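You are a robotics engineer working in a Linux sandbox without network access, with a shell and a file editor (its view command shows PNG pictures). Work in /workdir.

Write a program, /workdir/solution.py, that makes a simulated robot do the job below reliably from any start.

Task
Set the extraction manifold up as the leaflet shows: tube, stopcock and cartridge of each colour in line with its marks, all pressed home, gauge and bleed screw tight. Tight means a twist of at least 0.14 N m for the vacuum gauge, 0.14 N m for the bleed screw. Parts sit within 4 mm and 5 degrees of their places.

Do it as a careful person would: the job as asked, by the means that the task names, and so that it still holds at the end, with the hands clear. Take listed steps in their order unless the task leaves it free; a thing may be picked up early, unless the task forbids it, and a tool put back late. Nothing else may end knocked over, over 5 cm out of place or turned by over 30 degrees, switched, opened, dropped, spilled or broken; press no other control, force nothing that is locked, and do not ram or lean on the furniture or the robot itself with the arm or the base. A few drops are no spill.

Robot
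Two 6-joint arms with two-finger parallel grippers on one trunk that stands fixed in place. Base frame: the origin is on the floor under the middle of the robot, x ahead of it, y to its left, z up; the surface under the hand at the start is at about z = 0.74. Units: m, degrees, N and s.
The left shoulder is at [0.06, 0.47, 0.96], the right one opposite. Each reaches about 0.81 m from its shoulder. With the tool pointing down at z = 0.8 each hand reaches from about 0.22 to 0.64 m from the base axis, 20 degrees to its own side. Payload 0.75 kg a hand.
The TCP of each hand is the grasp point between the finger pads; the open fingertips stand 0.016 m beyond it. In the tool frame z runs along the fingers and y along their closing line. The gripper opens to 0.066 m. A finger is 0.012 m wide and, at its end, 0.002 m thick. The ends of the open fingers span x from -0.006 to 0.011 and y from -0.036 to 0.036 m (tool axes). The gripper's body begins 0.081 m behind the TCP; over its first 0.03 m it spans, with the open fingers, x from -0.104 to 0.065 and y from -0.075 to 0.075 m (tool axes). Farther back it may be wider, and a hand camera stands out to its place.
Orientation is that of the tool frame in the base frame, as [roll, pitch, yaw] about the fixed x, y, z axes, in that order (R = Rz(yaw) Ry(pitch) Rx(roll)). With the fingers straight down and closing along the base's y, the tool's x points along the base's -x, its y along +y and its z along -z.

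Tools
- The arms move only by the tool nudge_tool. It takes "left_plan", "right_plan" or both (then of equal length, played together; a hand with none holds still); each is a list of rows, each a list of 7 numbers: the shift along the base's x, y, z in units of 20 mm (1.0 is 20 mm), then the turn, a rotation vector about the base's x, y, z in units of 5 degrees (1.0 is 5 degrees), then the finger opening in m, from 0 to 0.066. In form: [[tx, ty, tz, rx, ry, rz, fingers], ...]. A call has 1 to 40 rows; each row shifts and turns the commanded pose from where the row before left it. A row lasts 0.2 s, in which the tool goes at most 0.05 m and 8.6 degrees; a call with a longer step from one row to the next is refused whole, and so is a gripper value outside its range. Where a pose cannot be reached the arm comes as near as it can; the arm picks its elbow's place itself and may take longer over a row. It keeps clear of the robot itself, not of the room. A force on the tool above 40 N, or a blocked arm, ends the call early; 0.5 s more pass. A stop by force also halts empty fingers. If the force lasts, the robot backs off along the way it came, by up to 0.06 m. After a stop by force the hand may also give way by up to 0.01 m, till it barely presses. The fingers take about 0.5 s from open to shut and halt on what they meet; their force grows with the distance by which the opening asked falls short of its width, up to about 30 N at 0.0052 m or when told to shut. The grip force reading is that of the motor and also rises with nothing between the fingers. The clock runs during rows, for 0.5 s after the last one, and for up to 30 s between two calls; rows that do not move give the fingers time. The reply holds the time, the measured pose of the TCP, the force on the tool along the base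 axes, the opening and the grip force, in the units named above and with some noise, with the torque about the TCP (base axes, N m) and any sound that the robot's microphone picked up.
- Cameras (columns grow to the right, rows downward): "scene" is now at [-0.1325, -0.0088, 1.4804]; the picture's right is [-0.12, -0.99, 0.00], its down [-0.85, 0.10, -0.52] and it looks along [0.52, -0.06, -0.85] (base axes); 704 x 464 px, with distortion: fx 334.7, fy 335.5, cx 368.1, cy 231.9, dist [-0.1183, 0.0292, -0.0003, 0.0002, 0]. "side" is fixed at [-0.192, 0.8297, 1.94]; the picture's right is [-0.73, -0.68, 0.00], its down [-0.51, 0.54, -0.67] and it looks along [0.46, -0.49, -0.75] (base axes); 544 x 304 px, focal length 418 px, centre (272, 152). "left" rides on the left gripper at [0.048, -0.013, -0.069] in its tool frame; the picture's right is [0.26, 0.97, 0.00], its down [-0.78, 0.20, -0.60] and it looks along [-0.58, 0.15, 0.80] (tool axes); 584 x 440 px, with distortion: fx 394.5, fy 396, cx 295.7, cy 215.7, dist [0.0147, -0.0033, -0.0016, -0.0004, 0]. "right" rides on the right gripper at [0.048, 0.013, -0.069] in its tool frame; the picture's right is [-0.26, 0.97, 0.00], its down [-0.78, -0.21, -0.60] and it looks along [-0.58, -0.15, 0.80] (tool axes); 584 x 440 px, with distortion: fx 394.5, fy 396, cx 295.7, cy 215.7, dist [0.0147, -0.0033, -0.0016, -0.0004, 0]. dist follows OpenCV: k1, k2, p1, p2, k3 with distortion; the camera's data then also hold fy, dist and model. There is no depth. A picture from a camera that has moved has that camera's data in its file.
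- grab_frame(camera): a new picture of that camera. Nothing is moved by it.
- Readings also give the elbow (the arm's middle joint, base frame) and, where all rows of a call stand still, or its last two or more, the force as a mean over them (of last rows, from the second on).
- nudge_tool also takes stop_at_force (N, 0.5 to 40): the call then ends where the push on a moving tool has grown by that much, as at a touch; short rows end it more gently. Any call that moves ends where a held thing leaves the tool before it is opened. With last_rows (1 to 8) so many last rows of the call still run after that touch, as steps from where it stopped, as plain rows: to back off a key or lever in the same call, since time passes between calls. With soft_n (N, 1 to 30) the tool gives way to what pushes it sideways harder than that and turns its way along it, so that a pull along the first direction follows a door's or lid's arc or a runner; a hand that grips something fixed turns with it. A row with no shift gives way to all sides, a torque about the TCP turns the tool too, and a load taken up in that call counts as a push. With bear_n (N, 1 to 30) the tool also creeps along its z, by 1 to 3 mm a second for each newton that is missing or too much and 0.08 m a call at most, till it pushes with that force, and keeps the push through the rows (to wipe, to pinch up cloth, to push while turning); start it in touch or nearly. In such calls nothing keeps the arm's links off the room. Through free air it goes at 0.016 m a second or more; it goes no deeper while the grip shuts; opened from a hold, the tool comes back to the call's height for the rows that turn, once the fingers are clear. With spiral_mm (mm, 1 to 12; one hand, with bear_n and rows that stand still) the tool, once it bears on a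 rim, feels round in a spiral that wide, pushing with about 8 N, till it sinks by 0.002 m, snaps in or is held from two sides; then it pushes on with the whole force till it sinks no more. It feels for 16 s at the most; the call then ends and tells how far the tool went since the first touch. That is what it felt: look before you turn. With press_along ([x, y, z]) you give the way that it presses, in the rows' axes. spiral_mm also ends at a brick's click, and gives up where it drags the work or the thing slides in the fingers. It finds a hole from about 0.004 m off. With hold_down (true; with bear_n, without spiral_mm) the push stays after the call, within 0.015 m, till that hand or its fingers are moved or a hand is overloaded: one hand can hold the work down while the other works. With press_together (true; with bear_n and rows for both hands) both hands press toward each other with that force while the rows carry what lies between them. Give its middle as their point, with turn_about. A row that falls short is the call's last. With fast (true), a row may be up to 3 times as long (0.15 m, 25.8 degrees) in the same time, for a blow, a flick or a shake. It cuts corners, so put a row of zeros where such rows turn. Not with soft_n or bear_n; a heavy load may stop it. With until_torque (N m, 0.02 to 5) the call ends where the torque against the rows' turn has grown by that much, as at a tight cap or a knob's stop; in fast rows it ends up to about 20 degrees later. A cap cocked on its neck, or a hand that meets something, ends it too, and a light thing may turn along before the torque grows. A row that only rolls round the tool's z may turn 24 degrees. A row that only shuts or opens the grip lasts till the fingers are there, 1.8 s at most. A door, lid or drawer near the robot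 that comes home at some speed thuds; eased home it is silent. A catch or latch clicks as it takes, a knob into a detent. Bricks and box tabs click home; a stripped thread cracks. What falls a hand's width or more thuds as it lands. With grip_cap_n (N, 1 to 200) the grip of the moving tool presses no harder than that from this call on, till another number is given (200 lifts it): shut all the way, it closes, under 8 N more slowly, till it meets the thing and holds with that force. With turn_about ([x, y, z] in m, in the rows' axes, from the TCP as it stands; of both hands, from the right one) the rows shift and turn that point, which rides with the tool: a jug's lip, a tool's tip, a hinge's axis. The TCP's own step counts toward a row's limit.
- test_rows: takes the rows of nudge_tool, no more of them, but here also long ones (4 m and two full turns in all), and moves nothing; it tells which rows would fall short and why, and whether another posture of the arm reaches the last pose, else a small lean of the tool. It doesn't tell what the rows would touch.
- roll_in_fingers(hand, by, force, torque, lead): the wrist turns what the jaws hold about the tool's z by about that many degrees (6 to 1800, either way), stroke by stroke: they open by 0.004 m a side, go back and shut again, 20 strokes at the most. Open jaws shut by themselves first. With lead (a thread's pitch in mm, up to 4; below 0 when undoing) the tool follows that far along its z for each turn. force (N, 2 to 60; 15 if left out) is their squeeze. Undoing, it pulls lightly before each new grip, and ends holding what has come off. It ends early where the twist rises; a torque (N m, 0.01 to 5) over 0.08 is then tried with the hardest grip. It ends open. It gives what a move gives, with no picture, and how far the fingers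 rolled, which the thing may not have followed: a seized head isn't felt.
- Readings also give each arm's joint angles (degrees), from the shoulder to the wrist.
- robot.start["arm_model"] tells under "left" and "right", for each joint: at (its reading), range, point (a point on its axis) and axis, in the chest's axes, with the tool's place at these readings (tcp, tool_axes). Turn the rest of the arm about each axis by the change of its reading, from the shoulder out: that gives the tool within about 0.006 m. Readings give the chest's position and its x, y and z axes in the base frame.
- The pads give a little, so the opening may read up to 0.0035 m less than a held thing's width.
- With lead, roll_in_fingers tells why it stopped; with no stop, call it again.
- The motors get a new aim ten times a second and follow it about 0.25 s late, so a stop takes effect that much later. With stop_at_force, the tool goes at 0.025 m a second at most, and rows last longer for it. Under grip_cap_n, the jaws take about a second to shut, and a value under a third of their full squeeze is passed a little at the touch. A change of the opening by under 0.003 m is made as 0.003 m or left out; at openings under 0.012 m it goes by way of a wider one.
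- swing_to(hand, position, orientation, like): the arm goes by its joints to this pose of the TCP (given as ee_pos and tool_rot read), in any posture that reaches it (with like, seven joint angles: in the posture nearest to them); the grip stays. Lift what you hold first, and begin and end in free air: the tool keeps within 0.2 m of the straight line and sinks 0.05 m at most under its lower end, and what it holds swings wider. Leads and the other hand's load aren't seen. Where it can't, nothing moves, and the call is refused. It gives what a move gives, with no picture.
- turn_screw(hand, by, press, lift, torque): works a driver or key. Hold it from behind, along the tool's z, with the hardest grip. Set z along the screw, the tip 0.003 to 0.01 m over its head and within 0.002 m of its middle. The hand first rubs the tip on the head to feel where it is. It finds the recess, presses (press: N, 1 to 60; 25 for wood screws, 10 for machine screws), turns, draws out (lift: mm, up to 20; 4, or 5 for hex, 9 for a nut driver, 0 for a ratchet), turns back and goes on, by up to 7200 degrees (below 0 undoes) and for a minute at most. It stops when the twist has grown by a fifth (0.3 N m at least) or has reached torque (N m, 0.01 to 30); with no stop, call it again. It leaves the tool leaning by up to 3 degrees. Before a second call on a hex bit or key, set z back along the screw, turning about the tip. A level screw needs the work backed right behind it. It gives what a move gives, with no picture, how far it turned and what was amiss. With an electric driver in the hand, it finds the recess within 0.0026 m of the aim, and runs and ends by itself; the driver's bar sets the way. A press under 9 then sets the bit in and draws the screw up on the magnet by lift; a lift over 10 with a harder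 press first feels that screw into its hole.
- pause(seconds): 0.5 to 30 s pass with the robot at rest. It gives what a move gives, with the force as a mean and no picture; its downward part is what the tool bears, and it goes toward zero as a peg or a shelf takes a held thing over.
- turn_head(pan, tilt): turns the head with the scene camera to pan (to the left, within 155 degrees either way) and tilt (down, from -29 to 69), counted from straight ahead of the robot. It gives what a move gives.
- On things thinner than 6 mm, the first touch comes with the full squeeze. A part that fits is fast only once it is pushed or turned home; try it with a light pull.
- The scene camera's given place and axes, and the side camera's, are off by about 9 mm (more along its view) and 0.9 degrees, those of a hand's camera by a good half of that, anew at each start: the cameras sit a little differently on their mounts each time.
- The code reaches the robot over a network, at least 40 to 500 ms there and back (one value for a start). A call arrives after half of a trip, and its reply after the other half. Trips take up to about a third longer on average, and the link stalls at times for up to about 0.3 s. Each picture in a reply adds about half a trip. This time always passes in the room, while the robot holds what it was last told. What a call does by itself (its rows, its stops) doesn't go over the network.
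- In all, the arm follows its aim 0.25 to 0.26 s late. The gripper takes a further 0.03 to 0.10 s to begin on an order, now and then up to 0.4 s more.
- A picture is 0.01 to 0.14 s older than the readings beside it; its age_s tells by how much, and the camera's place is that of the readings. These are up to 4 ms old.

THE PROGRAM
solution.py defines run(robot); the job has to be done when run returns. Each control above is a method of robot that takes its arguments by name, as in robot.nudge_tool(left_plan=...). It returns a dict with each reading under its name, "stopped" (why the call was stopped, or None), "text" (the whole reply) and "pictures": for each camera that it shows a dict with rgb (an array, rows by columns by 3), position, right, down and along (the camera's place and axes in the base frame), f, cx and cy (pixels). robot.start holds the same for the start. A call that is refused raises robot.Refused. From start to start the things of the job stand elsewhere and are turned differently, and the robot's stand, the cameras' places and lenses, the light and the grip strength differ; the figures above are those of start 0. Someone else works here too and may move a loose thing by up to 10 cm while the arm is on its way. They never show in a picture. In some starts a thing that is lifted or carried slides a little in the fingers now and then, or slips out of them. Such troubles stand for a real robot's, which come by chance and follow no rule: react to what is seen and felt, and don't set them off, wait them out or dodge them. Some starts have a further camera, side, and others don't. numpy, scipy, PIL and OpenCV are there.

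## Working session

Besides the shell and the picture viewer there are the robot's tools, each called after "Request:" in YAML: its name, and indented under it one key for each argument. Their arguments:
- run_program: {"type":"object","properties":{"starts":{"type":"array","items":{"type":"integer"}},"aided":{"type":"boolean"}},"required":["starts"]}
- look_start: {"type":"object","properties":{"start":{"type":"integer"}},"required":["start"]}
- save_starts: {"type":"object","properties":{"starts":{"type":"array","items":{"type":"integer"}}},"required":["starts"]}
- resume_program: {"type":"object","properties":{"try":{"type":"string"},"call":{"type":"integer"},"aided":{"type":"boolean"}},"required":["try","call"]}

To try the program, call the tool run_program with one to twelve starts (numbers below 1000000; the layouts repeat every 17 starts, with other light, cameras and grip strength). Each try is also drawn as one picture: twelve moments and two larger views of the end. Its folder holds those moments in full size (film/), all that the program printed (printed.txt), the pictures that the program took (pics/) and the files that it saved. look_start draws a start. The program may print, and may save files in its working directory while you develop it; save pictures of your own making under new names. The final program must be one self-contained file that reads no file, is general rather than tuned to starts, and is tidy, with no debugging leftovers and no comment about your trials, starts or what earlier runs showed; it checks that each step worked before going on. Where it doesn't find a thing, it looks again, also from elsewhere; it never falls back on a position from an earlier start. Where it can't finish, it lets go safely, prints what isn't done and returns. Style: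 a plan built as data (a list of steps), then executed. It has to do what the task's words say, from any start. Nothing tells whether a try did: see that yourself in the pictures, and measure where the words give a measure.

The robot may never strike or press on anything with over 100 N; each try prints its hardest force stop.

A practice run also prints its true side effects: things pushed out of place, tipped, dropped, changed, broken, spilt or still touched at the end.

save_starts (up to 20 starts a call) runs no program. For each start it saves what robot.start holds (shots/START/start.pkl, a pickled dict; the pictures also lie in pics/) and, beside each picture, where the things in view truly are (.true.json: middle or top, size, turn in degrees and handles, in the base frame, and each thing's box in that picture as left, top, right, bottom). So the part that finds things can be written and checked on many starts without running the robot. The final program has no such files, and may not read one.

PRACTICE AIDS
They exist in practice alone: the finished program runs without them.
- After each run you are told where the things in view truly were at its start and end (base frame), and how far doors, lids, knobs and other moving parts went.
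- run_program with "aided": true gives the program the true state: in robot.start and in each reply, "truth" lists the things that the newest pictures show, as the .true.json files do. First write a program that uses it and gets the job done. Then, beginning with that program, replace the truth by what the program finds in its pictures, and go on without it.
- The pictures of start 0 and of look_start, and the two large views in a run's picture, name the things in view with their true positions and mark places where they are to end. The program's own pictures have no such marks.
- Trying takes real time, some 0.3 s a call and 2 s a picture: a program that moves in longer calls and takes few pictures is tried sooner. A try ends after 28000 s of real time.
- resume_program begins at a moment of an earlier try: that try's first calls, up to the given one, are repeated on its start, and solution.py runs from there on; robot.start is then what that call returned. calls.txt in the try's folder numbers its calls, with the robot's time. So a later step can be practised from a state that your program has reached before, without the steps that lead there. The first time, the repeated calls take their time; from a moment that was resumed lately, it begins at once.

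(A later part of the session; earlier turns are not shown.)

```bash
cd /workdir/dev; cat p5_arm.py p7_hand.py
```

```text
# ----------------------------------------------------------------------------------------------
# The arms
# ----------------------------------------------------------------------------------------------

WIDEST = 0.066
# Its weight lets each joint sag below its command, and friction leaves it some play about that.
SAG = np.radians([0.0, -0.9, -0.5, 0.0, 0.1, 0.0])
PLAY = np.radians([0.14, 1.2, 0.25, 0.17, 0.3, 0.15])
SAG_DOUBT = np.radians([0.08, 0.4, 0.3, 0.3, 0.3, 0.1])
STIFFNESS = np.degrees([3.3, 3.3, 4.9, 2.0, 2.0, 2.0])
# How much the end of a move scatters, and how far off the command may be after a call led by force.
SCATTER = np.r_[[0.7 * MM] * 3, np.radians([0.14] * 3)]
AIM_DOUBT = np.r_[[8 * MM] * 3, np.radians([1.0] * 3)]


def spin(axis, angle):
    return turn(np.eye(3)[axis] * angle)


def heading_of(tool):
    return np.degrees(np.arctan2(-tool[0, 1], tool[1, 1]))


class Linkage:
    """The geometry of an arm: waist, shoulder, elbow and a spherical wrist. Its limits leave a margin, and
    keep the wrist from flipping over."""

    def __init__(self, start, side):
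        model = start["arm_model"][side]
        points = np.array(model["point"])
        self.shoulder = np.array(start["chest position"]) + points[1]
        self.upper, self.fore, self.hand = np.linalg.norm(
            np.diff([points[1], points[3], points[5], model["tcp"]], axis=0), axis=1)
        self.crank = np.arccos((points[3] - points[1])[2] / self.upper) * np.sign(
            np.cross(UP, points[3] - points[1]) @ model["axis"][1]) - np.radians(model["at"][1])
        self.limits = np.radians(np.delete(model["range"], 2, 0) + np.array([8, -8]))
        self.limits[3], self.limits[4, 0] = np.radians((-120, 120)), np.radians(10)

    def tool(self, joints):
        waist = spin(2, joints[0])
        upper, fore = waist @ spin(1, joints[1] + self.crank), waist @ spin(1, joints[1] + joints[2])
        rotation = fore @ spin(2, joints[3]) @ spin(1, joints[4]) @ spin(2, joints[5])
        return pose(self.shoulder + self.upper * upper[:, 2] + self.fore * fore[:, 2] + self.hand * rotation[:, 2],
                    rotation)

    def stretch(self, tools):
        """The wrist's distance from the shoulder, as a share of the most there can be."""
        wrists = tools[..., :3, 3] - self.hand * tools[..., :3, 2]
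        return np.linalg.norm(wrists - self.shoulder, axis=-1) / (self.upper + self.fore)

    def excess(self, joints):
        """How far each joint is beyond its limits."""
        return joints - np.clip(joints, *self.limits.T)

    def joints(self, tool):
        x, y, z = tool[:3, 3] - self.hand * tool[:3, 2] - self.shoulder
        distance = min(np.sqrt(x * x + y * y + z * z), 0.998 * (self.upper + self.fore))
        slope = np.arctan2(np.hypot(x, y), z)
        upper = slope - np.arccos((distance ** 2 + self.upper ** 2 - self.fore ** 2) / (2 * distance * self.upper))
        fore = slope + np.arccos((distance ** 2 + self.fore ** 2 - self.upper ** 2) / (2 * distance * self.fore))
        waist = np.arctan2(y, x)
        wrist = (spin(2, waist) @ spin(1, fore)).T @ tool[:3, :3]
        return np.array([waist, upper - self.crank, fore - upper + self.crank, np.arctan2(wrist[1, 2], wrist[0, 2]),
                         np.arccos(np.clip(wrist[2, 2], -1, 1)), np.arctan2(wrist[2, 1], -wrist[2, 0])])

    def jacobian(self, joints):
        base = self.tool(joints)
        moved = [self.tool(joints + 1e-5 * axis) for axis in np.eye(6)]
        return np.array([np.r_[m[:3, 3] - base[:3, 3], turn_vector(m[:3, :3] @ base[:3, :3].T)] for m in moved]).T / 1e-5

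    def route(self, start, end):
        """Poses from start to end: on a straight line if the joints allow it, and else by the joints."""
        line = self.between(start, end, 20 * MM)
        joints = np.array([self.joints(tool) for tool in [start] + line])
        if np.abs(self.excess(joints)).max() < np.radians(2) and np.abs(np.diff(joints, axis=0)).max() < np.radians(20):
            return [start] + line
        count = int(np.abs(joints[-1] - joints[0]).max() / np.radians(4)) + 2
        return [self.tool(between) for between in np.linspace(joints[0], joints[-1], count)]

    def between(self, start, end, step):
        """Poses from start to end, turning the way round that the wrist allows."""
        rolled = self.joints(end) - self.joints(start)
        swing = np.degrees(rolled[0] - rolled[5])
        swing = np.radians(swing + wrap(heading_of(end) - heading_of(start) - swing))
        rest = turn_vector(spin(2, -swing) @ end[:3, :3] @ start[:3, :3].T)
        shift = end[:3, 3] - start[:3, 3]
        count = int(max(np.linalg.norm(shift), 0.27 * np.hypot(swing, np.linalg.norm(rest))) / step) + 1
        return [pose(start[:3, 3] + t * shift, spin(2, t * swing) @ turn(t * rest) @ start[:3, :3])
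                for t in np.arange(1, count + 1) / count]


class Arm:
    """Moves one arm to poses. Its joints stand off their readings by offsets, and its shoulder off its
    given place by a shift. A Kalman filter follows the sag and the play of the joints, and the error in
    what it takes the standing command to be."""

    def __init__(self, robot, side):
        self.robot, self.side = robot, side
        self.linkage = Linkage(robot.start, side)
        self.offsets, self.shift, self.snapped = np.zeros(6), np.zeros(3), False
        self.drags = []
        self.note(robot.start)
        self.opening, self.sag, self.play = WIDEST, SAG, PLAY
        self.doubt = np.diag(np.r_[SAG_DOUBT, 0.3 * PLAY, np.zeros(6)] ** 2)
        self.forget_aim()

    def note(self, reply):
        rotation = Rotation.from_euler("xyz", reply[self.side + "_tool_rot"], degrees=True).as_matrix()
        self.joints = self.linkage.joints(pose(reply[self.side + "_ee_pos"] + self.shift, rotation)) + self.offsets
        self.tool = self.linkage.tool(self.joints)
        self.width, self.reply = reply[self.side + "_grip_width"], reply
        self.listen(reply)
        return reply

    def listen(self, reply):
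        self.snapped = self.snapped or "snap" in reply.get("text", "")

    def correct(self, offsets, shift):
        self.sag = self.sag - (offsets - self.offsets)
        self.linkage.shoulder = self.linkage.shoulder + shift - self.shift
        self.aim = pose(shift - self.shift) @ self.aim
        self.offsets, self.shift = offsets, shift
        self.note(self.reply)

    def forget_aim(self):
        """For when the robot has moved its command by itself."""
        self.aim = self.linkage.tool(self.joints + self.sag)
        self.doubt[12:], self.doubt[:, 12:] = 0, 0
        self.doubt[12:, 12:] = np.diag(AIM_DOUBT ** 2)

    def send(self, aims, **options):
        """Commands one pose after the other; returns why the robot stopped, if it did."""
        rows = []
        for aim in aims:
            shift, swing = aim[:3, 3] - self.aim[:3, 3], turn_vector(aim[:3, :3] @ self.aim[:3, :3].T)
            parts = int(max(np.linalg.norm(shift) / 0.048, np.degrees(np.linalg.norm(swing)) / 8.3)) + 1
            rows += [[*map(float, np.r_[shift / 0.02, np.degrees(swing) / 5] / parts), self.opening]] * parts
            self.aim = aim
        for first in range(0, len(rows), 40):
            reply = self.note(self.robot.nudge_tool(**{self.side + "_plan": rows[first:first + 40]}, **options))
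            if reply["stopped"] or "out of reach" in reply["text"]:
                self.forget_aim()
                return reply["stopped"] or "out of reach"
        return None

    def glide(self, *targets, step=25 * MM, free=True, **options):
        """Goes through the targets on straight lines. In free air the miss at the end is learnt from."""
        path = [self.tool]
        for target in targets:
            path += self.linkage.between(path[-1], target, step)
        began, last, way, aims = self.joints, self.joints, np.zeros(6), []
        for joints in map(self.linkage.joints, path[1:]):
            moving = np.abs(joints - last) > np.radians(0.06)
            way = np.where(moving, np.sign(joints - last), way)
            if not aims:
                aims.append(self.linkage.tool(last + self.sag + 0.8 * way * self.play))
            last = np.where(moving, joints, last)
            aims.append(self.linkage.tool(last + self.sag + way * self.play))
        stopped = self.send(aims + aims[-1:], **options)
        change = min(np.abs(self.joints - began).max() / np.radians(40), 1)
        self.doubt[:12, :12] += np.diag(np.r_[SAG_DOUBT, 0.2 * PLAY] ** 2) * (change ** 2 + 0.003)
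        self.drags += [self.support] * free
        if free and not stopped and not self.resting:
            moved = self.joints - began
            self._learn(np.where(way, way, np.sign(moved) * (np.abs(moved) > np.radians(0.2))))
        return stopped

    @property
    def support(self):
        return self.reply[self.side + "_contact_force"][2]

    @property
    def resting(self):
        """Whether more than the friction of its joints holds the hand up."""
        return self.support > 5 + max(5, np.percentile(self.drags, 80))

    def _learn(self, way):
        """A joint that has just moved stands at one end of its play."""
        known, to_joints = way != 0, np.linalg.inv(self.linkage.jacobian(self.joints))
        slopes = np.hstack([np.eye(6), np.diag(way), -to_joints])[known]
        surprise = (self.linkage.joints(self.aim) - self.joints - self.sag - way * self.play)[known]
        noise = (to_joints * SCATTER ** 2) @ to_joints.T + np.eye(6) * np.radians(0.07) ** 2
        gain = self.doubt @ slopes.T @ np.linalg.inv(slopes @ self.doubt @ slopes.T + noise[np.ix_(known, known)])
        sag, play, shift, swing = np.split(gain @ surprise, [6, 12, 15])
        self.doubt = self.doubt - gain @ slopes @ self.doubt
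        self.sag, self.play = self.sag + sag, np.clip(self.play + play, 0.2 * PLAY, 3 * PLAY)
        self.aim = pose(self.aim[:3, 3] + shift, turn(swing) @ self.aim[:3, :3])

    def miss(self, target, point=(0, 0, 0)):
        """How far a point of the tool is from where the target puts it; height counts half, and a
        degree as a millimetre."""
        swing = np.degrees(np.linalg.norm(turn_vector(target[:3, :3] @ self.tool[:3, :3].T)))
        return max(np.linalg.norm((apply(target, point) - apply(self.tool, point)) * (1, 1, 0.5)), swing * MM)

    def go(self, *targets, within=2 * MM, step=25 * MM, point=(0, 0, 0)):
        """Glides through the targets and corrects until the last one is met."""
        for attempt in range(6):
            if attempt and (self.resting or self.miss(targets[-1], point) < within):
                break
            stopped = self.glide(*(targets[-1:] if attempt else targets), step=step)
            if stopped:
                raise Trouble(f"the {self.side} arm was stopped: {stopped}")

    def grip(self, opening, **options):
        self.opening = float(np.clip(opening, 0, WIDEST))
        self.send([self.aim], **options)

    def flex(self, force):
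        """How far the joints give when the tool pushes straight down with a force."""
        return -force * self.linkage.jacobian(self.joints)[2] / STIFFNESS

    def push(self, tool, force):
        """Moves a little way to a pose and leans down there with a force, the shoulder leading."""
        joints = self.linkage.joints(tool)
        way = np.sign(joints - self.joints) * (np.abs(joints - self.joints) > np.radians(0.1))
        way[1] = 1
        return self.send([self.linkage.tool(joints + self.sag + way * self.play + self.flex(share * force))
                          for share in (0, 0, 0.35, 0.7, 1, 1)])

    def ease(self):
        self.send([self.linkage.tool(self.joints + self.sag - 0.3 * self.play * np.eye(6)[1])] * 2)

    def roll(self, angles, force=0.0, **options):
        """Rolls the wrist clockwise through the angles; returns whether it was stopped, and the twist it feels."""
        joints = self.linkage.joints(self.aim) + self.flex(force)
        stopped = self.send([self.linkage.tool(joints + np.eye(6)[5] * np.radians(a)) for a in angles], **options)
        return stopped, -np.dot(self.reply[self.side + "_torque"], self.tool[:3, 2])
# ----------------------------------------------------------------------------------------------
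# The hands: arms that see
# ----------------------------------------------------------------------------------------------

STRETCH, MOVED = 0.975, 15 * MM
# What the robot keeps its hands out of: its base, and a radius round each arm's pedestal.
BASE_FRONT, BASE_TOP, PEDESTAL = 0.195, 0.835, 0.12
PAD = np.array([2, 0, 6]) * MM
# Slack of a fit (mm, degrees) and its searches (pixels): before the arm's errors are known, at the first
# look after a long way, and at a look soon after another.
ROUGH_LOOK = {"slack": (12, 12, 6, 2, 2, 4), "searches": (48, 16, 6, 4)}
FIRST_LOOK = {"slack": (8, 8, 2, 0.5, 0.5, 3), "searches": (32, 10, 6, 4)}
NEXT_LOOK = {"slack": (1.5, 1.5, 1.2, 0.3, 0.3, 0.5), "searches": (14, 6, 4)}
# The same for a load that has kept its place in the fingers, and for one that has slid.
HELD = {"slack": (2, 1.2, 2, 1.2, 3, 6), "searches": (16, 6, 4)}
SLID = {"slack": (5, 1.2, 8, 1.2, 10, 10), "searches": (56, 16, 6, 4)}
# The angles by which a kind of part may have spun round its own axis unnoticed.
SPINS = {"stopcock": (-22, 22, -45, 45, -68, 68)}
# A thing in the hand: its pose in the tool's axes, as last seen and as it was taken.
Load = namedtuple("Load", "model grip taken spins", defaults=[()])


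@lru_cache
def hand_points(opening):
    """Points all over the fingers and the front of the gripper, in the tool's axes."""
    points = []
    for z in np.arange(16, -61, -5.0):
        half, thick = min(5 + 0.28 * (16 - z), 17.6) + 10 * (z < -32), min(1.7 + 0.436 * (16 - z), 26)
        middle = max(3.5 - 0.078 * (16 - z), 0)
        points += [(middle + x, side * (opening / MM / 2 + y), z)
                   for side in (1, -1) for x in (-half, 0, half) for y in (0.1 * (16 - z), thick)]
    rail = [(x, z) for x in (-22, 0, 22) for z in (-75, -100)]
    camera = (35, -78), (48, -70), (61, -71), (68, -87)
    housing = (-40, -87), (-60, -92), (-80, -95), (-105, -97), (-120, -120)
    for profile, half in ((rail, 77), (camera, 32), (housing, 28), (((-42, -145), (42, -145)), 42)):
        points += [(x, y, z) for x, z in profile for y in np.linspace(-half, half, half // 6)]
    return np.array(points) * MM


def stretch_cost(stretch):
    return sum(weight * np.maximum(excess, 0) ** 2
               for weight, excess in ((30, stretch - 0.9), (300, stretch - 0.945), (10, 0.42 - stretch)))


def sound(fit):
    """Whether a fit is borne out all round, or else mostly, with the thing just where it was expected."""
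    if fit.support > 0.6 and np.linalg.norm(fit.change[:3]) < (6 if fit.support > 0.75 else 2) * MM:
        return fit.weakest > 0.1 and fit.doubt < 3 * MM
    return fit.support > 0.45 and fit.weakest > 0.25 and fit.doubt < 2.5 * MM


def likeliest(fits):
    """The first of the fits, unless another is clearly better."""
    return max(fits, key=lambda fit: fit.support + 0.1 * (fit is fits[0]))


class Hand(Arm):
    """An arm with a camera, which keeps the map up to date."""

    def __init__(self, robot, side, bench):
        super().__init__(robot, side)
        self.bench = bench
        self.load = None
        self.mount, self.bench_colour, self.mount_support = None, None, 0.0
        self.calibrate(robot.start["pictures"][side])

    def calibrate(self, data):
        """Learns from a picture of the open fingers how the camera really sits on the hand."""
        picture = Picture(data)
        picture.frame = inverse(self.tool) @ picture.frame
        fit = Fit(picture, fingers(WIDEST), [], np.eye(4), (8, 8, 8, 0.7, 0.7, 0.7), searches=(64, 24, 8, 4))
        if fit.support >= self.mount_support:
            self.mount, self.bench_colour = inverse(fit.frame) @ picture.frame, picture.bench
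            self.mount_support = fit.support

    def stretch(self, targets):
        return self.linkage.stretch(np.asarray(targets))

    def distance(self, frame):
        return np.linalg.norm(frame[:3, 3] - self.linkage.shoulder)

    def bearing(self, place):
        """The heading from the shoulder to a place."""
        x, y = place[:2] - self.linkage.shoulder[:2]
        return np.degrees(np.arctan2(y, x))

    # Seeing

    def grab(self):
        reply = self.robot.grab_frame(camera=self.side)
        self.listen(reply)
        return reply["pictures"][self.side]

    def picture(self):
        return Picture(self.grab(), self.tool @ self.mount, self.bench_colour)

    def scene(self, without):
        """What the camera may see besides one model."""
        scene = [(fingers(self.width), self.tool)]
        scene += [(t.model, t.frame) for t in self.bench.things if np.linalg.norm((t.frame - self.tool)[:3, 3]) < 0.55]
        if self.load:
            scene.append((self.load.model, self.tool @ self.load.grip))
        return [(model, frame) for model, frame in scene if model is not without]

    def find(self, picture, thing, focus=(0, 0, 0), manner=FIRST_LOOK, others=()):
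        """The fit of a thing at its place on the map or else some way from it, if there is a sound one."""
        others = self.scene(thing.model) + list(others)
        fit = Fit(picture, thing.model, others, thing.frame, pivot=focus, **manner)
        if thing is self.bench.stray:
            return fit if sound(fit) or fit.weakest > 0.55 else None
        if not sound(fit):
            guesses = search_bench(picture, kinds_in(picture), thing.probes, thing.frame[:2, 3], (0.12, 0.12),
                                   yaw_of(thing.frame) + np.arange(-30, 31, 3), 3 * MM, base=thing.frame[2, 3])
            fits = [Fit(picture, thing.model, others, guess, pivot=focus, **dict(manner, searches=FIRST_LOOK["searches"]))
                    for _, guess in guesses]
            fit = max(fits, key=lambda f: sound(f) * f.support)
        return fit if sound(fit) else None

    def settle(self, thing, seen, focus=(0, 0, 0)):
        """Moves a thing on the map to where it is seen, and tells how far that is. Its height is known,
        and corrects the hand's."""
        was, now, swing = apply(thing.frame, focus), apply(seen, focus), yaw_of(seen @ inverse(thing.frame))
        self.correct(self.offsets, self.shift + UP * (was - now)[2])
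        thing.move_to(planar(*now[:2], swing, was[2]) @ pose(-was) @ thing.frame)
        return np.linalg.norm((now - was)[:2]) + 0.1 * abs(np.radians(swing))

    def glance(self, thing, focus):
        """Follows the load in the hand, and a thing if it shows well where the map has it. Returns the fit."""
        picture = self.picture()
        if self.load:
            self.regard_load(picture)
        fit = Fit(picture, thing.model, self.scene(thing.model), thing.frame, pivot=focus, **NEXT_LOOK)
        if sound(fit):
            self.settle(thing, fit.frame, focus)
            picture.frame = self.tool @ self.mount
        return fit

    def look(self, thing, focus=(0, 0, 0), first=False):
        """Places the thing anew on the map, and the load in the hand, from one picture, which it returns."""
        if first:
            picture = self.picture()
            if self.load:
                self.regard_load(picture)
        else:
            fit = self.glance(thing, focus)
            picture = fit.matches.picture
            if sound(fit) or fit.matches.count < 100:
                return picture
        fit = self.find(picture, thing, focus)
        if not fit:
            raise Lost(thing)
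        if self.settle(thing, fit.frame, focus) > MOVED:
            raise Moved(f"the {thing.name} has moved")
        picture.frame = self.tool @ self.mount
        return picture

    def regard_load(self, picture):
        """Sees how the load sits now; it can slide and turn in the plane of the pads, and roll between them.
        Tells whether it was made out."""
        model, grip, taken, spins = self.load

        def fit_at(guess, manner):
            return Fit(picture, model, self.scene(model), self.tool @ guess, pivot=apply(inverse(guess), PAD),
                       axes=spin(2, np.radians(heading_of(inverse(guess)))), **manner)

        fits = [fit_at(taken, HELD)]
        if fits[0].weakest < 0.4:
            fits.append(fit_at(taken, SLID))
        if max(fit.weakest for fit in fits) < 0.22:
            fits += [fit_at(taken @ planar(0, 0, angle), HELD) for angle in spins]
        fit = likeliest(fits)
        if fit.support > 0.35:
            was, pads = grip, apply(inverse(taken), PAD)  #D
            grip = inverse(self.tool) @ fit.frame
            if np.linalg.norm((apply(grip, pads) - apply(was, pads))) > 2.5 * MM or np.linalg.norm(turn_vector((inverse(was) @ grip)[:3, :3])) > 0.07: log('SLIDE', _who(), fmt(inverse(was @ pose(pads)) @ grip @ pose(pads)), 's%.2f' % fit.support)  #D
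            self.load = Load(model, grip, taken if fit is fits[0] else grip, spins)
        return fit.support > 0.35

    def stance(self, picture, thing, part, slack):
        """How a part stands to its seat on a thing; None if it is not seen there."""
        seat = thing.frame @ thing.seat(part)
        with thing.lacking(part):
            fit = likeliest([Fit(picture, Model(part_solids(part)), self.scene(None), seat @ planar(0, 0, angle), slack,
                                 searches=(24, 10, 6, 4)) for angle in (0, *SPINS.get(part.kind, ()))])
        log('CHECK', thing.name, part.kind, fmt(inverse(seat) @ fit.frame), 's%.2f' % fit.support)  #D
        return inverse(seat) @ fit.frame if fit.support > 0.35 else None

    def view(self, place, heading, tilt, distance):
        """A pose from which the place shows just beyond the gap between the fingertips."""
        ray = unit(np.array([20, 0, 16]) * MM - self.mount[:3, 3])
        return self.within_reach(tool_pose(place, heading, tilt) @ pose(-self.mount[:3, 3] - distance * ray))

    # Moving

    def within_reach(self, target):
        """The target, drawn toward the shoulder, set more upright and rolled back as far as need be."""
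        for _ in range(120):
            excess = self.linkage.excess(self.linkage.joints(target))
            if self.stretch(target) > STRETCH:
                target = pose(unit((self.linkage.shoulder - target[:3, 3]) * (1, 1, 0)) * 5 * MM) @ target
            elif excess[3:].any():
                swing = np.cross(UP, target[:3, 2]) if excess[3:5].any() else UP * np.sign(excess[5])
                target = pose(target[:3, 3], turn(0.03 * unit(swing)) @ target[:3, :3])
            else:
                break
        return target

    def strain(self, target):
        """What it costs the arm to be at the target; infinite if it cannot, or if the hand would meet the robot."""
        joints, stretch = self.linkage.joints(target), self.stretch(target)
        if stretch > STRETCH + 0.01 or self.linkage.excess(joints).any():
            return np.inf
        if target[0, 3] < 0.4:
            points = apply(target, hand_points(0.03))
            on_base = (points[:, 0] < BASE_FRONT) & (points[:, 2] < BASE_TOP)
            if on_base.any() or np.linalg.norm(points[:, :2] - self.linkage.shoulder[:2], axis=1).min() < PEDESTAL:
                return np.inf
        return stretch_cost(stretch) + 0.03 * joints[5] ** 2 + 0.3 * ramp(np.degrees(joints[4]), 28, 10) ** 2

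    def clearance(self, tools, points):
        """How near the points, given in the tool's axes, come to the bench or to a thing on it, up to 45 mm."""
        return self.bench.gaps(np.vstack([apply(tool, points) for tool in tools]), 45 * MM).min()

    @property
    def points(self):
        """Points all over the hand and its load."""
        carried = [apply(self.load.grip, self.load.model.edges(UP)[0][::4])] if self.load else []
        return np.vstack([hand_points(self.opening), *carried])

    def vantage(self, hover, place):
        """The camera looks forward past the fingertips, so it sees a place below from some way back, and with
        the tool not too flat. Returns such a pose, and one over the hover pose that it can go straight on to."""
        points, backward = self.points, apply(planar(0, 0, heading_of(hover)), (-1, 0, 0))
        steeper = pose(rotation=spin(1, max(np.arcsin(-hover[:3, 2] @ backward) - np.radians(32), 0)))
        for height in np.arange(0, 0.09, 0.01):
            over = lift(height) @ hover
            for back in np.arange(0.01, 0.13, 0.01):
                view = pose(back * backward) @ over @ steeper
                x, _, z = apply(inverse(view), place) - self.mount[:3, 3]
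                if -x > 0.42 * z:
                    break
            if self.clearance(self.linkage.between(over, view, 10 * MM), points) > 8 * MM:
                break
        return self.within_reach(view), self.within_reach(over)

    def travel(self, target, within=4 * MM):
        """Goes to the target, rising as far as it takes to pass over everything on the way."""
        start, points = self.tool, self.points
        lowest = max(start[2, 3], target[2, 3])
        for height in np.arange(lowest, max(BENCH + 0.4, lowest + MM), 0.015):
            ends = [self.within_reach(lift(height - end[2, 3]) @ end) for end in (start, target)]
            route = [self.within_reach(tool) for tool in self.linkage.route(*ends)]
            if self.clearance(route, points) > 18 * MM:
                break
        self.go(*route, target, within=within, step=40 * MM)

    @property
    def parking(self):
        x, y, _ = self.linkage.shoulder
        return tool_pose((x + 0.24, y, BENCH + 0.29), 0)

    @property
    def parked(self):
        return self.miss(self.parking) < 30 * MM

    def park(self):
        if not self.parked:
            self.travel(self.parking, within=25 * MM)
```

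```bash
cd /workdir/dev; cat p10_fitter.py
```

```text
# ----------------------------------------------------------------------------------------------
# Fetching and fitting
# ----------------------------------------------------------------------------------------------

# One way to do an errand: the thing's pose in its source's and its target's axes, and the tool's in its own.
Choice = namedtuple("Choice", "cost hand errand start seat grip")
# The stages of a push fit: how deep it must be by then and how far it must have sunk since the first touch
# (mm), and the force (N) that is tried next. After these, the fingertips press on its top.
STAGES, TOP_PRESSES = ((0.7, -9, 10), (0.7, -9, 16), (2.5, 0.6, 21), (3, 1, 26), (3, 1.5, 0)), (22, 27, 32)
# Where a part is set down in search of its hole, one try after the other (mm ahead and to the left).
PECKS = ((0, 0), (-1.2, 0), (0, 1.2), (0, -1.2), (1.2, 0), (-1.8, 1.8), (-1.8, -1.8), (-2.8, 0))
# The twist (N m, beyond the wrist's friction) that ends a stroke, that is aimed at, and that will do.
SNUG, TIGHT, TIGHT_ENOUGH = 0.15, 0.24, 0.17
# The camera looks forward past the fingertips, so it sees more of what is below from a little way back.
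STEP_BACK = pose((20 * MM, 0, -5 * MM))


class Fitter(Hand):
    """A hand that takes things from their places and fits them."""

    choice, tried = None, ()

    def send(self, aims, **options):
        stopped = super().send(aims, **options)
        if self.load and not self.opening and self.leeway(HANDLING[self.choice.errand.kind].width) < -3:
            errand, self.load, self.choice = self.choice.errand, None, None
            log('AT', fmt(self.tool)); truth(errand.name)  #D
            self.bench.lose(errand.source, errand.part, self.tool[:3, 3])
            raise Trouble(f"the {errand.name} has slipped out of the fingers")
        return stopped

    def cost_at(self, tool, opening, rise=0.04, least=-np.inf):
        """What it costs to come down to a pose with the fingers open; infinite if the arm cannot, or if
        the hand has less room than the least."""
        cost = max(self.strain(tool), self.strain(lift(rise) @ tool))
        for height in (0, 0.012, 0.025, 0.04):
            if np.isfinite(cost):
                gap = self.clearance([lift(height) @ tool], hand_points(opening))
                cost += 0.5 * ramp(gap, 6 * MM, -2 * MM) ** 2 if gap > least else np.inf
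        return cost

    def best_turn(self, errand, thing, place, grip, rise):
        """What it costs to hold the errand's thing at a place on another, and that place turned as is best."""
        if not errand.part and thing is errand.target:
            return max(self.strain(lift(height) @ thing.frame @ place @ grip) for height in (0, rise)), place
        directed, stowed = bool(HANDLING[errand.kind].headings), thing is errand.target and thing.is_rack
        options = []
        for angle in range(-180, 180, 15) if stowed or not directed else (0,):
            turned = place @ planar(0, 0, angle)
            cost = self.cost_at(thing.frame @ turned @ grip, opening_for(errand.kind), rise, -MM if stowed else -np.inf)
            options.append((cost + directed * stowed * abs(angle) / 400, turned))
        return min(options, key=lambda option: option[0])

    def best_seat(self, errand, grip):
        return self.best_turn(errand, errand.target, errand.seat, grip, errand.entry + HOVER / 2)

    def choose(self, errand):
        """The best way for this hand to do an errand."""
        choices, start = [], errand.start
        with errand.source.lacking(errand.part):
            for grip, awkward in grips_for(errand.kind):
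                awkward += 0.08 * sum(np.allclose(grip, c.grip) for c in self.tried if c.errand.name == errand.name)
                fetch, turned = self.best_turn(errand, errand.source, start, grip, 0.04)
                fit, seat = self.best_seat(errand, grip)
                choices.append(Choice(awkward + fetch + fit, self, errand, turned, seat, grip))
        return min(choices, key=lambda choice: choice.cost)

    def sight(self, thing, hover, focus):
        """Goes to where a thing shows well near a pose, and looks at it; returns the picture."""
        self.travel(self.vantage(hover, apply(thing.frame, focus))[0])
        return self.look(thing, focus, first=True)

    def descend(self, thing, goal, focus, heights, point, within=1.3 * MM):
        """Comes down toward the pose goal() by three heights over it, with a look at the thing from the last two."""
        over = self.vantage(lift(heights[0]) @ goal(), apply(thing.frame, focus))[1]
        self.line_up(thing, lambda: lift(heights[1]) @ goal(), focus, point, 4 * MM, over)
        self.line_up(thing, lambda: lift(heights[2]) @ goal(), focus, point, within)

    def line_up(self, thing, goal, focus, point, within, *way):
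        """Moves and looks by turns until a point of the tool is where the pose goal() puts it."""
        for attempt in range(5):
            self.go(*way[attempt:], goal(), within=within, step=10 * MM, point=point)
            self.look(thing, focus)
            if self.miss(goal(), point) < within * (1 + 0.3 * attempt):
                return
            if self.resting and attempt:
                break
        raise Trouble(f"the {self.side} hand does not get into line with the {thing.name}")

    def leeway(self, width):
        """By how many mm the fingers stand wider than they should round a thing of some width."""
        return self.width / MM + 1.5 - width

    def close_on(self, name, width, leeway=3):
        opening = self.opening
        self.grip(0)
        if not -3 < self.leeway(width) < leeway:
            self.grip(opening)
            raise Trouble(f"the {name} is not between the fingers")

    def rise(self, height=0.05):
        self.go(self.within_reach(lift(height) @ self.tool), step=10 * MM, within=12 * MM)

    def lower(self, target):
        """Goes gently down to a pose that something may keep it from."""
        self.glide(target, step=5 * MM, free=False)

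    def let_go(self, opening, height=0.05, back=0.0):
        self.grip(opening)
        self.load = self.choice = None
        if back:
            self.lower(self.within_reach(self.tool @ lift(-back)))
        self.rise(height)

    def fetch(self, choice):
        errand, source, start = choice.errand, choice.errand.source, choice.start
        focus, astray = apply(start @ choice.grip, PAD), source is self.bench.stray
        if not np.isfinite(choice.cost):
            raise Trouble(f"no hand reaches both the {errand.name} and its seat")

        def goal():
            return source.frame @ start @ choice.grip

        self.opening, self.tried = opening_for(errand.kind, start), (*self.tried, choice)
        picture = self.sight(source, lift(0.065) @ goal(), focus)
        if source.is_rack:
            start = self.askew(picture, source, errand.part) @ start
        self.descend(source, goal, focus, (0.065, 0.035, 0), PAD, (2 if astray else 1.3) * MM)
        grip = inverse(self.tool) @ source.frame @ start
        try:
            self.close_on(errand.name, HANDLING[errand.kind].width, 6.5 if astray else 3)
        except Trouble:
            self.bench.lose(source, errand.part, self.tool[:3, 3])
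            raise
        if errand.part:
            model = Model(part_solids(errand.part))
            del source.holds[errand.part]
        else:
            model, source.frame = source.model, None
        self.load, self.choice = Load(model, grip, grip, SPINS.get(errand.kind, ())), choice
        self.rise()
        if not self.regard_load(self.picture()) and astray:
            self.put_back()
            raise Trouble(f"the {errand.name} does not sit well in the fingers")

    def askew(self, picture, rack, part):
        """The change, in its rack's axes, by which a part leans or is turned there, if that is to be seen."""
        seat, off = rack.seat(part), self.stance(picture, rack, part, (1, 1, 2, 4, 4, 8))
        if off is None:
            return np.eye(4)
        if abs(yaw_of(off)) > 10:
            rack.holds[part] = seat_of(part, seat @ planar(0, 0, yaw_of(off)))
            raise Moved(f"the {part.colour} {part.kind} has turned")
        leans = np.linalg.norm(apply(off, UP * HANDLING[part.kind].height * MM)[:2]) > 1.5 * MM
        return seat @ off @ inverse(seat) if leans or abs(yaw_of(off)) > 4 else np.eye(4)

    def set_down(self, frame):
        """Sets the load down anyhow and draws the fingers back; it is a stray until it has been looked at."""
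        errand = self.choice.errand
        log('SPOT', fmt(frame))  #D
        self.travel(lift(0.025) @ frame @ inverse(self.load.grip))
        self.regard_load(self.picture())
        self.lower(lift(-2 * MM) @ frame @ inverse(self.load.grip))
        self.ease()
        self.bench.lose(errand.source, errand.part, frame[:3, 3])
        self.let_go(opening_for(errand.kind), back=0.045)

    def put_back(self):
        """Gets rid of the load: a part goes back to where it was, the carrier or the lid to the side of the bench."""
        errand, start = self.choice.errand, self.choice.start
        if errand.source.is_rack:
            self.choice = self.choice._replace(errand=errand._replace(target=errand.source, seat=start))
            self.insert(errand.source, start)
        elif errand.part or not errand.target:
            self.set_down(errand.source.frame if errand.part else errand.seat)
        else:
            spots = free_spots(self.bench, self, inverse(self.load.grip))
            if not spots:
                raise Trouble("there is no free place on the bench")
            self.set_down(spots[0][1])

    def load_over(self, frame):
        """How high the load is over the given pose."""
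        self.regard_load(self.picture())
        log('load', fmt(inverse(frame) @ self.tool @ self.load.grip), 'slid', fmt(self.choice.grip @ self.load.grip))  #D
        return (self.tool @ self.load.grip - frame)[2, 3]

    def insert(self, target, seat):
        """Lowers the part in the hand into its hole, makes it fast there as its kind needs, and leaves it."""
        errand, shift = self.choice.errand, PECKS[0]
        enter = self.snap_in if errand.kind in BANDS else self.thread_in
        if errand.kind == "tube" or target.is_rack:
            enter = self.slide_in
        mouth, heights = seat[:3, 3] + UP * errand.entry, errand.entry + np.array([HOVER, 15 * MM, 4 * MM])

        def goal():
            tool = target.frame @ seat @ inverse(self.load.grip)
            return pose(apply(planar(0, 0, heading_of(tool)), np.r_[shift, 0] * MM)) @ tool

        self.sight(target, lift(heights[0]) @ goal(), mouth)
        self.descend(target, goal, mouth, heights, self.load.grip[:3, 3])
        self.snapped = False
        for shift in PECKS:
            if shift != PECKS[0]:
                self.line_up(target, lambda: lift(heights[2]) @ goal(), mouth, self.load.grip[:3, 3], 1.3 * MM)
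            log('over', shift, fmt(inverse(target.frame @ seat) @ self.tool @ self.load.grip)); rel(target.name, errand.name)  #D
            if enter(errand, seat, goal()):
                break
        else:
            raise Trouble(f"the {errand.name} does not go into its hole")
        rel(target.name, errand.name)  #D
        target.holds[errand.part] = seat_of(errand.part, seat)
        self.let_go(opening_for(errand.kind), 0.025)
        if self.check_part(target, errand.part) is None:
            self.travel(self.vantage(self.tool, apply(target.frame, mouth))[0])
            if self.check_part(target, errand.part) is None:
                self.bench.lose(target, errand.part, apply(target.frame, mouth))
                raise Trouble(f"the {errand.name} has not stayed in its place")
        rel(target.name, errand.name)  #D
        if enter == self.snap_in and not self.snapped:
            self.press_top(target, errand.part)
        self.rise(0.025)

    def slide_in(self, errand, seat, goal):
        """Lowers a loose fit through its mouth and down to its seat; tells whether it got there."""
        for height, allowed in ((max(errand.entry - 12 * MM, 0), errand.entry - 4 * MM), (-1.5 * MM, 4.5 * MM)):
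            self.lower(lift(height) @ goal)
            if self.load_over(errand.target.frame @ seat) > allowed:
                self.lower(lift(errand.entry + 5 * MM) @ goal)
                return False
        self.ease()
        return True

    def snap_in(self, errand, seat, goal):
        """Sets a push fit on its hole; if it enters, presses it upright, harder and harder until it snaps home.
        Tells whether it has entered."""
        target, depths = errand.target, []
        self.push(lift(errand.entry - 2 * MM) @ goal, 5)
        for deep, sunk, force in STAGES:
            if self.snapped:
                break
            self.glance(target, seat[:3, 3] + UP * errand.entry)
            height = (self.tool @ self.load.grip - target.frame @ seat)[2, 3]
            log('load', fmt(inverse(target.frame @ seat) @ self.tool @ self.load.grip), 'slid', fmt(self.choice.grip @ self.load.grip)); rel(target.name, errand.name)  #D
            depths.append((errand.entry - height) / MM)
            entered = depths[-1] > min(4.5, max(deep, depths[0] + sunk))
            if not entered and not self.tug(target, seat):
                return False
            if force:
                self.push(lift(height) @ target.frame @ seat @ inverse(self.load.grip), force)
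                log('PUSH', force, self.snapped)  #D
        self.ease()
        return True

    def thread_in(self, errand, seat, goal):
        """Sets a screw on its hole and gives it a short turn; tells whether the thread has caught."""
        self.lower(lift(-3 * MM) @ goal)
        self.load_over(errand.target.frame @ seat)  #D
        axis = pose((errand.target.frame @ seat)[:3, 3])
        self.lower(axis @ planar(0, 0, -25) @ inverse(axis) @ lift(-3 * MM) @ goal)
        caught = self.tug(errand.target, seat)
        if caught:
            self.ease()
        return caught

    def tug(self, target, seat):
        """Pulls the part up out of its hole. If its target is seen to come along instead, it sets both down
        again and returns True."""
        before, stood = self.tool, self.tool @ self.load.grip
        for height in (10 * MM, 15 * MM, 20 * MM):
            self.lower(lift(height) @ before)
            picture, risen = self.picture(), (self.tool - before)[2, 3]
            self.regard_load(picture)
            fit = Fit(picture, target.model, self.scene(target.model), lift(risen / 2) @ target.frame,
                      (1, 1, 5, 1.3, 1.3, 0.5), seat[:3, 3], (24, 8, 4))
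            log('TUG', 'risen %.1f lid %.1f' % (risen * 1e3, risen * 500 + fit.change[2] * 1e3), fmt(inverse(fit.frame @ seat) @ self.tool @ self.load.grip))  #D
            if fit.support > 0.4 and risen / 2 + fit.change[2] > max(2 * MM, risen / 3):
                break
            if fit.support <= 0.4 or (self.tool @ self.load.grip - fit.frame @ seat)[2, 3] > self.choice.errand.entry + 2 * MM:
                return False
        self.push(stood @ inverse(self.load.grip), 5)
        return True

    def press_top(self, lid, part):
        """Presses a push fit that stands in its hole home with the tips of the shut fingers."""
        top = apply(lid.seat(part), UP * Model(part_solids(part)).corners[:, 2].max())
        tilt = 180 - lean_of(self.tool)
        tips = np.array([3.5 + min(tilt, 5), 0, 16]) * MM
        rotation = self.tool[:3, :3]

        def goal():
            return pose(apply(lid.frame, top), rotation) @ pose(-tips)

        self.go(lift(0.015) @ goal(), step=10 * MM, within=4 * MM)
        self.grip(0)
        for force in TOP_PRESSES:
            self.line_up(lid, lambda: lift(5 * MM) @ goal(), top, tips, 1.3 * MM)
            stopped = self.push(goal(), force)
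            log('TOP', force, self.snapped, (self.tool - goal())[:3, 3].round(4) * 1e3)  #D
            if self.snapped or stopped:
                break
        self.rise(0.015)
        self.grip(opening_for(part.kind))
        if not self.snapped:
            off = self.check_part(lid, part)
            if off is None or off[2, 3] > 2.5 * MM:
                self.bench.lose(lid, part, apply(lid.frame, top))
                raise Trouble(f"the {part.colour} {part.kind} does not go home")

    def check_part(self, thing, part):
        """How a part that has been left stands to its seat; None if it is not seen there."""
        place = thing.seat(part)[:3, 3]
        with thing.lacking(part):
            picture = self.glance(thing, place).matches.picture
        return self.stance(picture, thing, part, (1, 1, 4, 2, 2, 8))

    def tighten(self, lid, part):
        """Turns a screw that stands in its thread, stroke by stroke, until it is tight."""
        handling, x = HANDLING[part.kind], lid.holds[part][0]
        heading = self.bearing(apply(lid.frame, (x * MM, 0, 0))) + 80 - yaw_of(lid.frame)
        grip, focus = tool_pose(UP * (handling.height + 5) * MM, heading), apply(lid.seat(part), UP * 0.03)

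        def goal():
            return lid.frame @ lid.seat(part) @ grip

        self.opening, frictions, nips = handling.opening * MM, [], 0
        self.sight(lid, lift(0.06) @ goal(), focus)
        self.descend(lid, goal, focus, (0.06, 0.03, 0), PAD)
        for _ in range(24):
            self.close_on(part.kind, handling.width)
            stopped, twist = self.roll(range(4, 161, 4), force=2, until_torque=SNUG)
            friction = np.median(frictions or [0.06])
            log('STROKE %.2f' % twist, 'z%.1f' % lid.holds[part][1], bool(stopped))  #D
            if stopped or twist > friction + SNUG:
                tight = self.nip(friction) > TIGHT_ENOUGH
            else:
                tight, frictions = False, frictions + [twist]
            self.grip(handling.opening * MM)
            self.go(goal(), within=2.5 * MM)
            off = self.check_part(lid, part)
            if off is not None:
                lid.holds[part] = (x, lid.holds[part][1] + 0.7 * off[2, 3] / MM)
            if tight and lid.holds[part][1] < THREAD_END + 2.5:
                lid.holds[part] = (x, THREAD_END)
                return self.rise()
            nips += tight
            if nips > 2:
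                break
            if self.miss(goal()) > 1.7 * MM:
                self.go(goal(), within=1.7 * MM)
        raise Trouble(f"the {part.kind} does not come tight in its seat")

    def nip(self, friction):
        """Turns on in small steps; returns the twist that the screw has taken."""
        twists = [self.roll([3] * 3)[1] - friction]
        while len(twists) < 9 and np.mean(twists[-2:]) < TIGHT or len(twists) < 2:
            twists.append(self.roll([3] * 3)[1] - friction)
        log('NIP', np.round(twists, 2), 'friction %.2f' % friction)  #D
        return np.mean(twists[-2:])

    def limb(self, tool):
        """Points along the gripper and the forearm."""
        body, wrist = apply(tool, [-UP * 0.09, -UP * self.linkage.hand])
        return np.vstack([np.linspace(body, wrist, 4), np.linspace(wrist, self.linkage.shoulder + UP * 0.25, 8)])

    def viewpoints(self, thing, height, distances, shunned=None):
        """Poses from which all of a thing shows, the best first; they keep away from the shunned points."""
        place, rated = thing.frame[:3, 3] + UP * height, []
        for swing, tilt, distance in product(range(-60, 61, 20), (30, 20, 10), distances):
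            heading = self.bearing(place) + swing
            view = self.view(place, heading, tilt, distance)
            cost = self.strain(view) + abs(swing) / 250 - tilt / 100 + distance
            cost += 0.4 * np.cos(np.radians(heading - yaw_of(thing.frame))) ** 2
            if shunned is not None and cdist(self.limb(view), shunned).min() < 0.25:
                continue
            if np.isfinite(cost):
                rated.append((cost, heading, view))
        while rated:
            _, heading, view = min(rated, key=lambda rating: rating[0])
            rated = [rating for rating in rated if abs(rating[1] - heading) > 1]
            yield view

    def seek(self, thing, manner=FIRST_LOOK):
        """Where a thing is, from a view of all of it."""
        if not self.load:
            self.opening = WIDEST
        for view in islice(self.viewpoints(thing, 0.04, (0.3, 0.34)), 3):
            self.travel(view, within=10 * MM)
            fit = self.find(self.picture(), thing, manner=manner)
            if fit:
                return fit.frame
        raise Lost(thing)

    def inspect(self, thing):
        self.settle(thing, self.seek(thing))

    def overlooks(self, place, distance, swings):
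        """Poses from which a place shows from one side after the other."""
        for swing in swings:
            rated = []
            for tilt in (-15, 0, 15, 30):
                view = self.view(place, self.bearing(place) + swing, tilt, distance)
                for _ in range(15):
                    if self.clearance([view], hand_points(WIDEST)) < 0.04:
                        view = lift(0.01) @ view
                rated.append((self.strain(view) + abs(tilt - 15) / 100, view))
            cost, view = min(rated, key=lambda rating: rating[0])
            if np.isfinite(cost):
                yield view

    def surplus(self, place):
        """What shows from here beyond the map, which is first brought up to date round a place."""
        picture = self.picture()
        for thing in self.bench.things:
            if thing is thing.stack[-1] and thing is not self.bench.leaflet and np.linalg.norm(thing.frame[:3, 3] - place) < 0.2:
                fit = Fit(picture, thing.model, self.scene(thing.model), thing.frame, **FIRST_LOOK)
                if sound(fit):
                    thing.move_to(fit.frame)
        return Surplus(picture, self.scene(None), self.bench)

    def watch(self, holder, tank, earlier):
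        """From where it is, sees how the other hand's load stands to the tank, and places the tank on the
        map by that. Returns where it sees the tank, which it may have seen from here before, or None."""
        picture, (model, grip, *_) = self.picture(), holder.load
        grasp, rim = fingers(holder.width), UP * TANK_RIM * MM
        load = Fit(picture, model, self.scene(None) + [(grasp, holder.tool)], holder.tool @ grip,
                   (5, 5, 5, 1.5, 1.5, 2), inverse(grip)[:3, 3], (20, 8, 4))
        if not sound(load):
            return None
        others = [(model, load.frame), (grasp, load.frame @ inverse(grip))]
        fit = earlier is not None and Fit(picture, tank.model, self.scene(tank.model) + others, earlier, pivot=rim, **NEXT_LOOK)
        if not (fit and sound(fit)):
            fit = self.find(picture, tank, rim, FIRST_LOOK, others)
        if fit: log('link', (load.change[:3] * 1e3).round(1), 'rel', fmt(inverse(fit.frame) @ load.frame)); rel('tank', holder.choice.errand.kind)  #D
        if fit and holder.settle(tank, holder.tool @ grip @ inverse(load.frame) @ fit.frame, rim) > MOVED:
            raise Moved("the tank has moved")
        return fit and fit.frame

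    def shift_tank(self, tank, wall, frames):
        """Takes the open tank by a wall and carries it, just off the bench, through the frames."""
        frames = [tank.frame] + frames[1:]
        grips = [held_at((wall.x, wall.y, WALL_HEIGHT), wall.heading, tilt) for tilt in np.linspace(0, wall.tilt, 5)]
        grip = min(grips, key=lambda grip: 0.1 * (1 + grip[2, 2]) / 0.25 + max(
            stretch_cost(self.stretch(lift(0.02) @ frame @ grip)) for frame in frames))
        self.opening = 26 * MM
        self.travel(self.within_reach(lift(0.06) @ tank.frame @ grip @ STEP_BACK))
        marker = tank.stack[-1]
        fit = Fit(self.picture(), marker.model, self.scene(marker.model), marker.frame, **FIRST_LOOK)
        if fit.support < 0.5 or self.settle(marker, fit.frame) > MOVED:
            raise Lost(marker)
        self.go(lift(0.025) @ tank.frame @ grip, step=10 * MM, within=3 * MM)
        self.go(tank.frame @ grip, step=10 * MM)
        self.close_on("tank's wall", 6.5)
        if self.glide(*[lift(0.02) @ frame @ grip for frame in frames], step=10 * MM, free=False):
            reached = self.tool @ inverse(grip)
            frames.append(planar(*reached[:2, 3], yaw_of(reached), BENCH))
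        self.lower(frames[-1] @ grip)
        self.ease()
        tank.move_to(self.tool @ inverse(grip))
        self.let_go(22 * MM)
        self.inspect(tank.stack[-1])
        log('goal', fmt(frames[-1]), 'tank', fmt(tank.frame)); truth('tank')  #D
```

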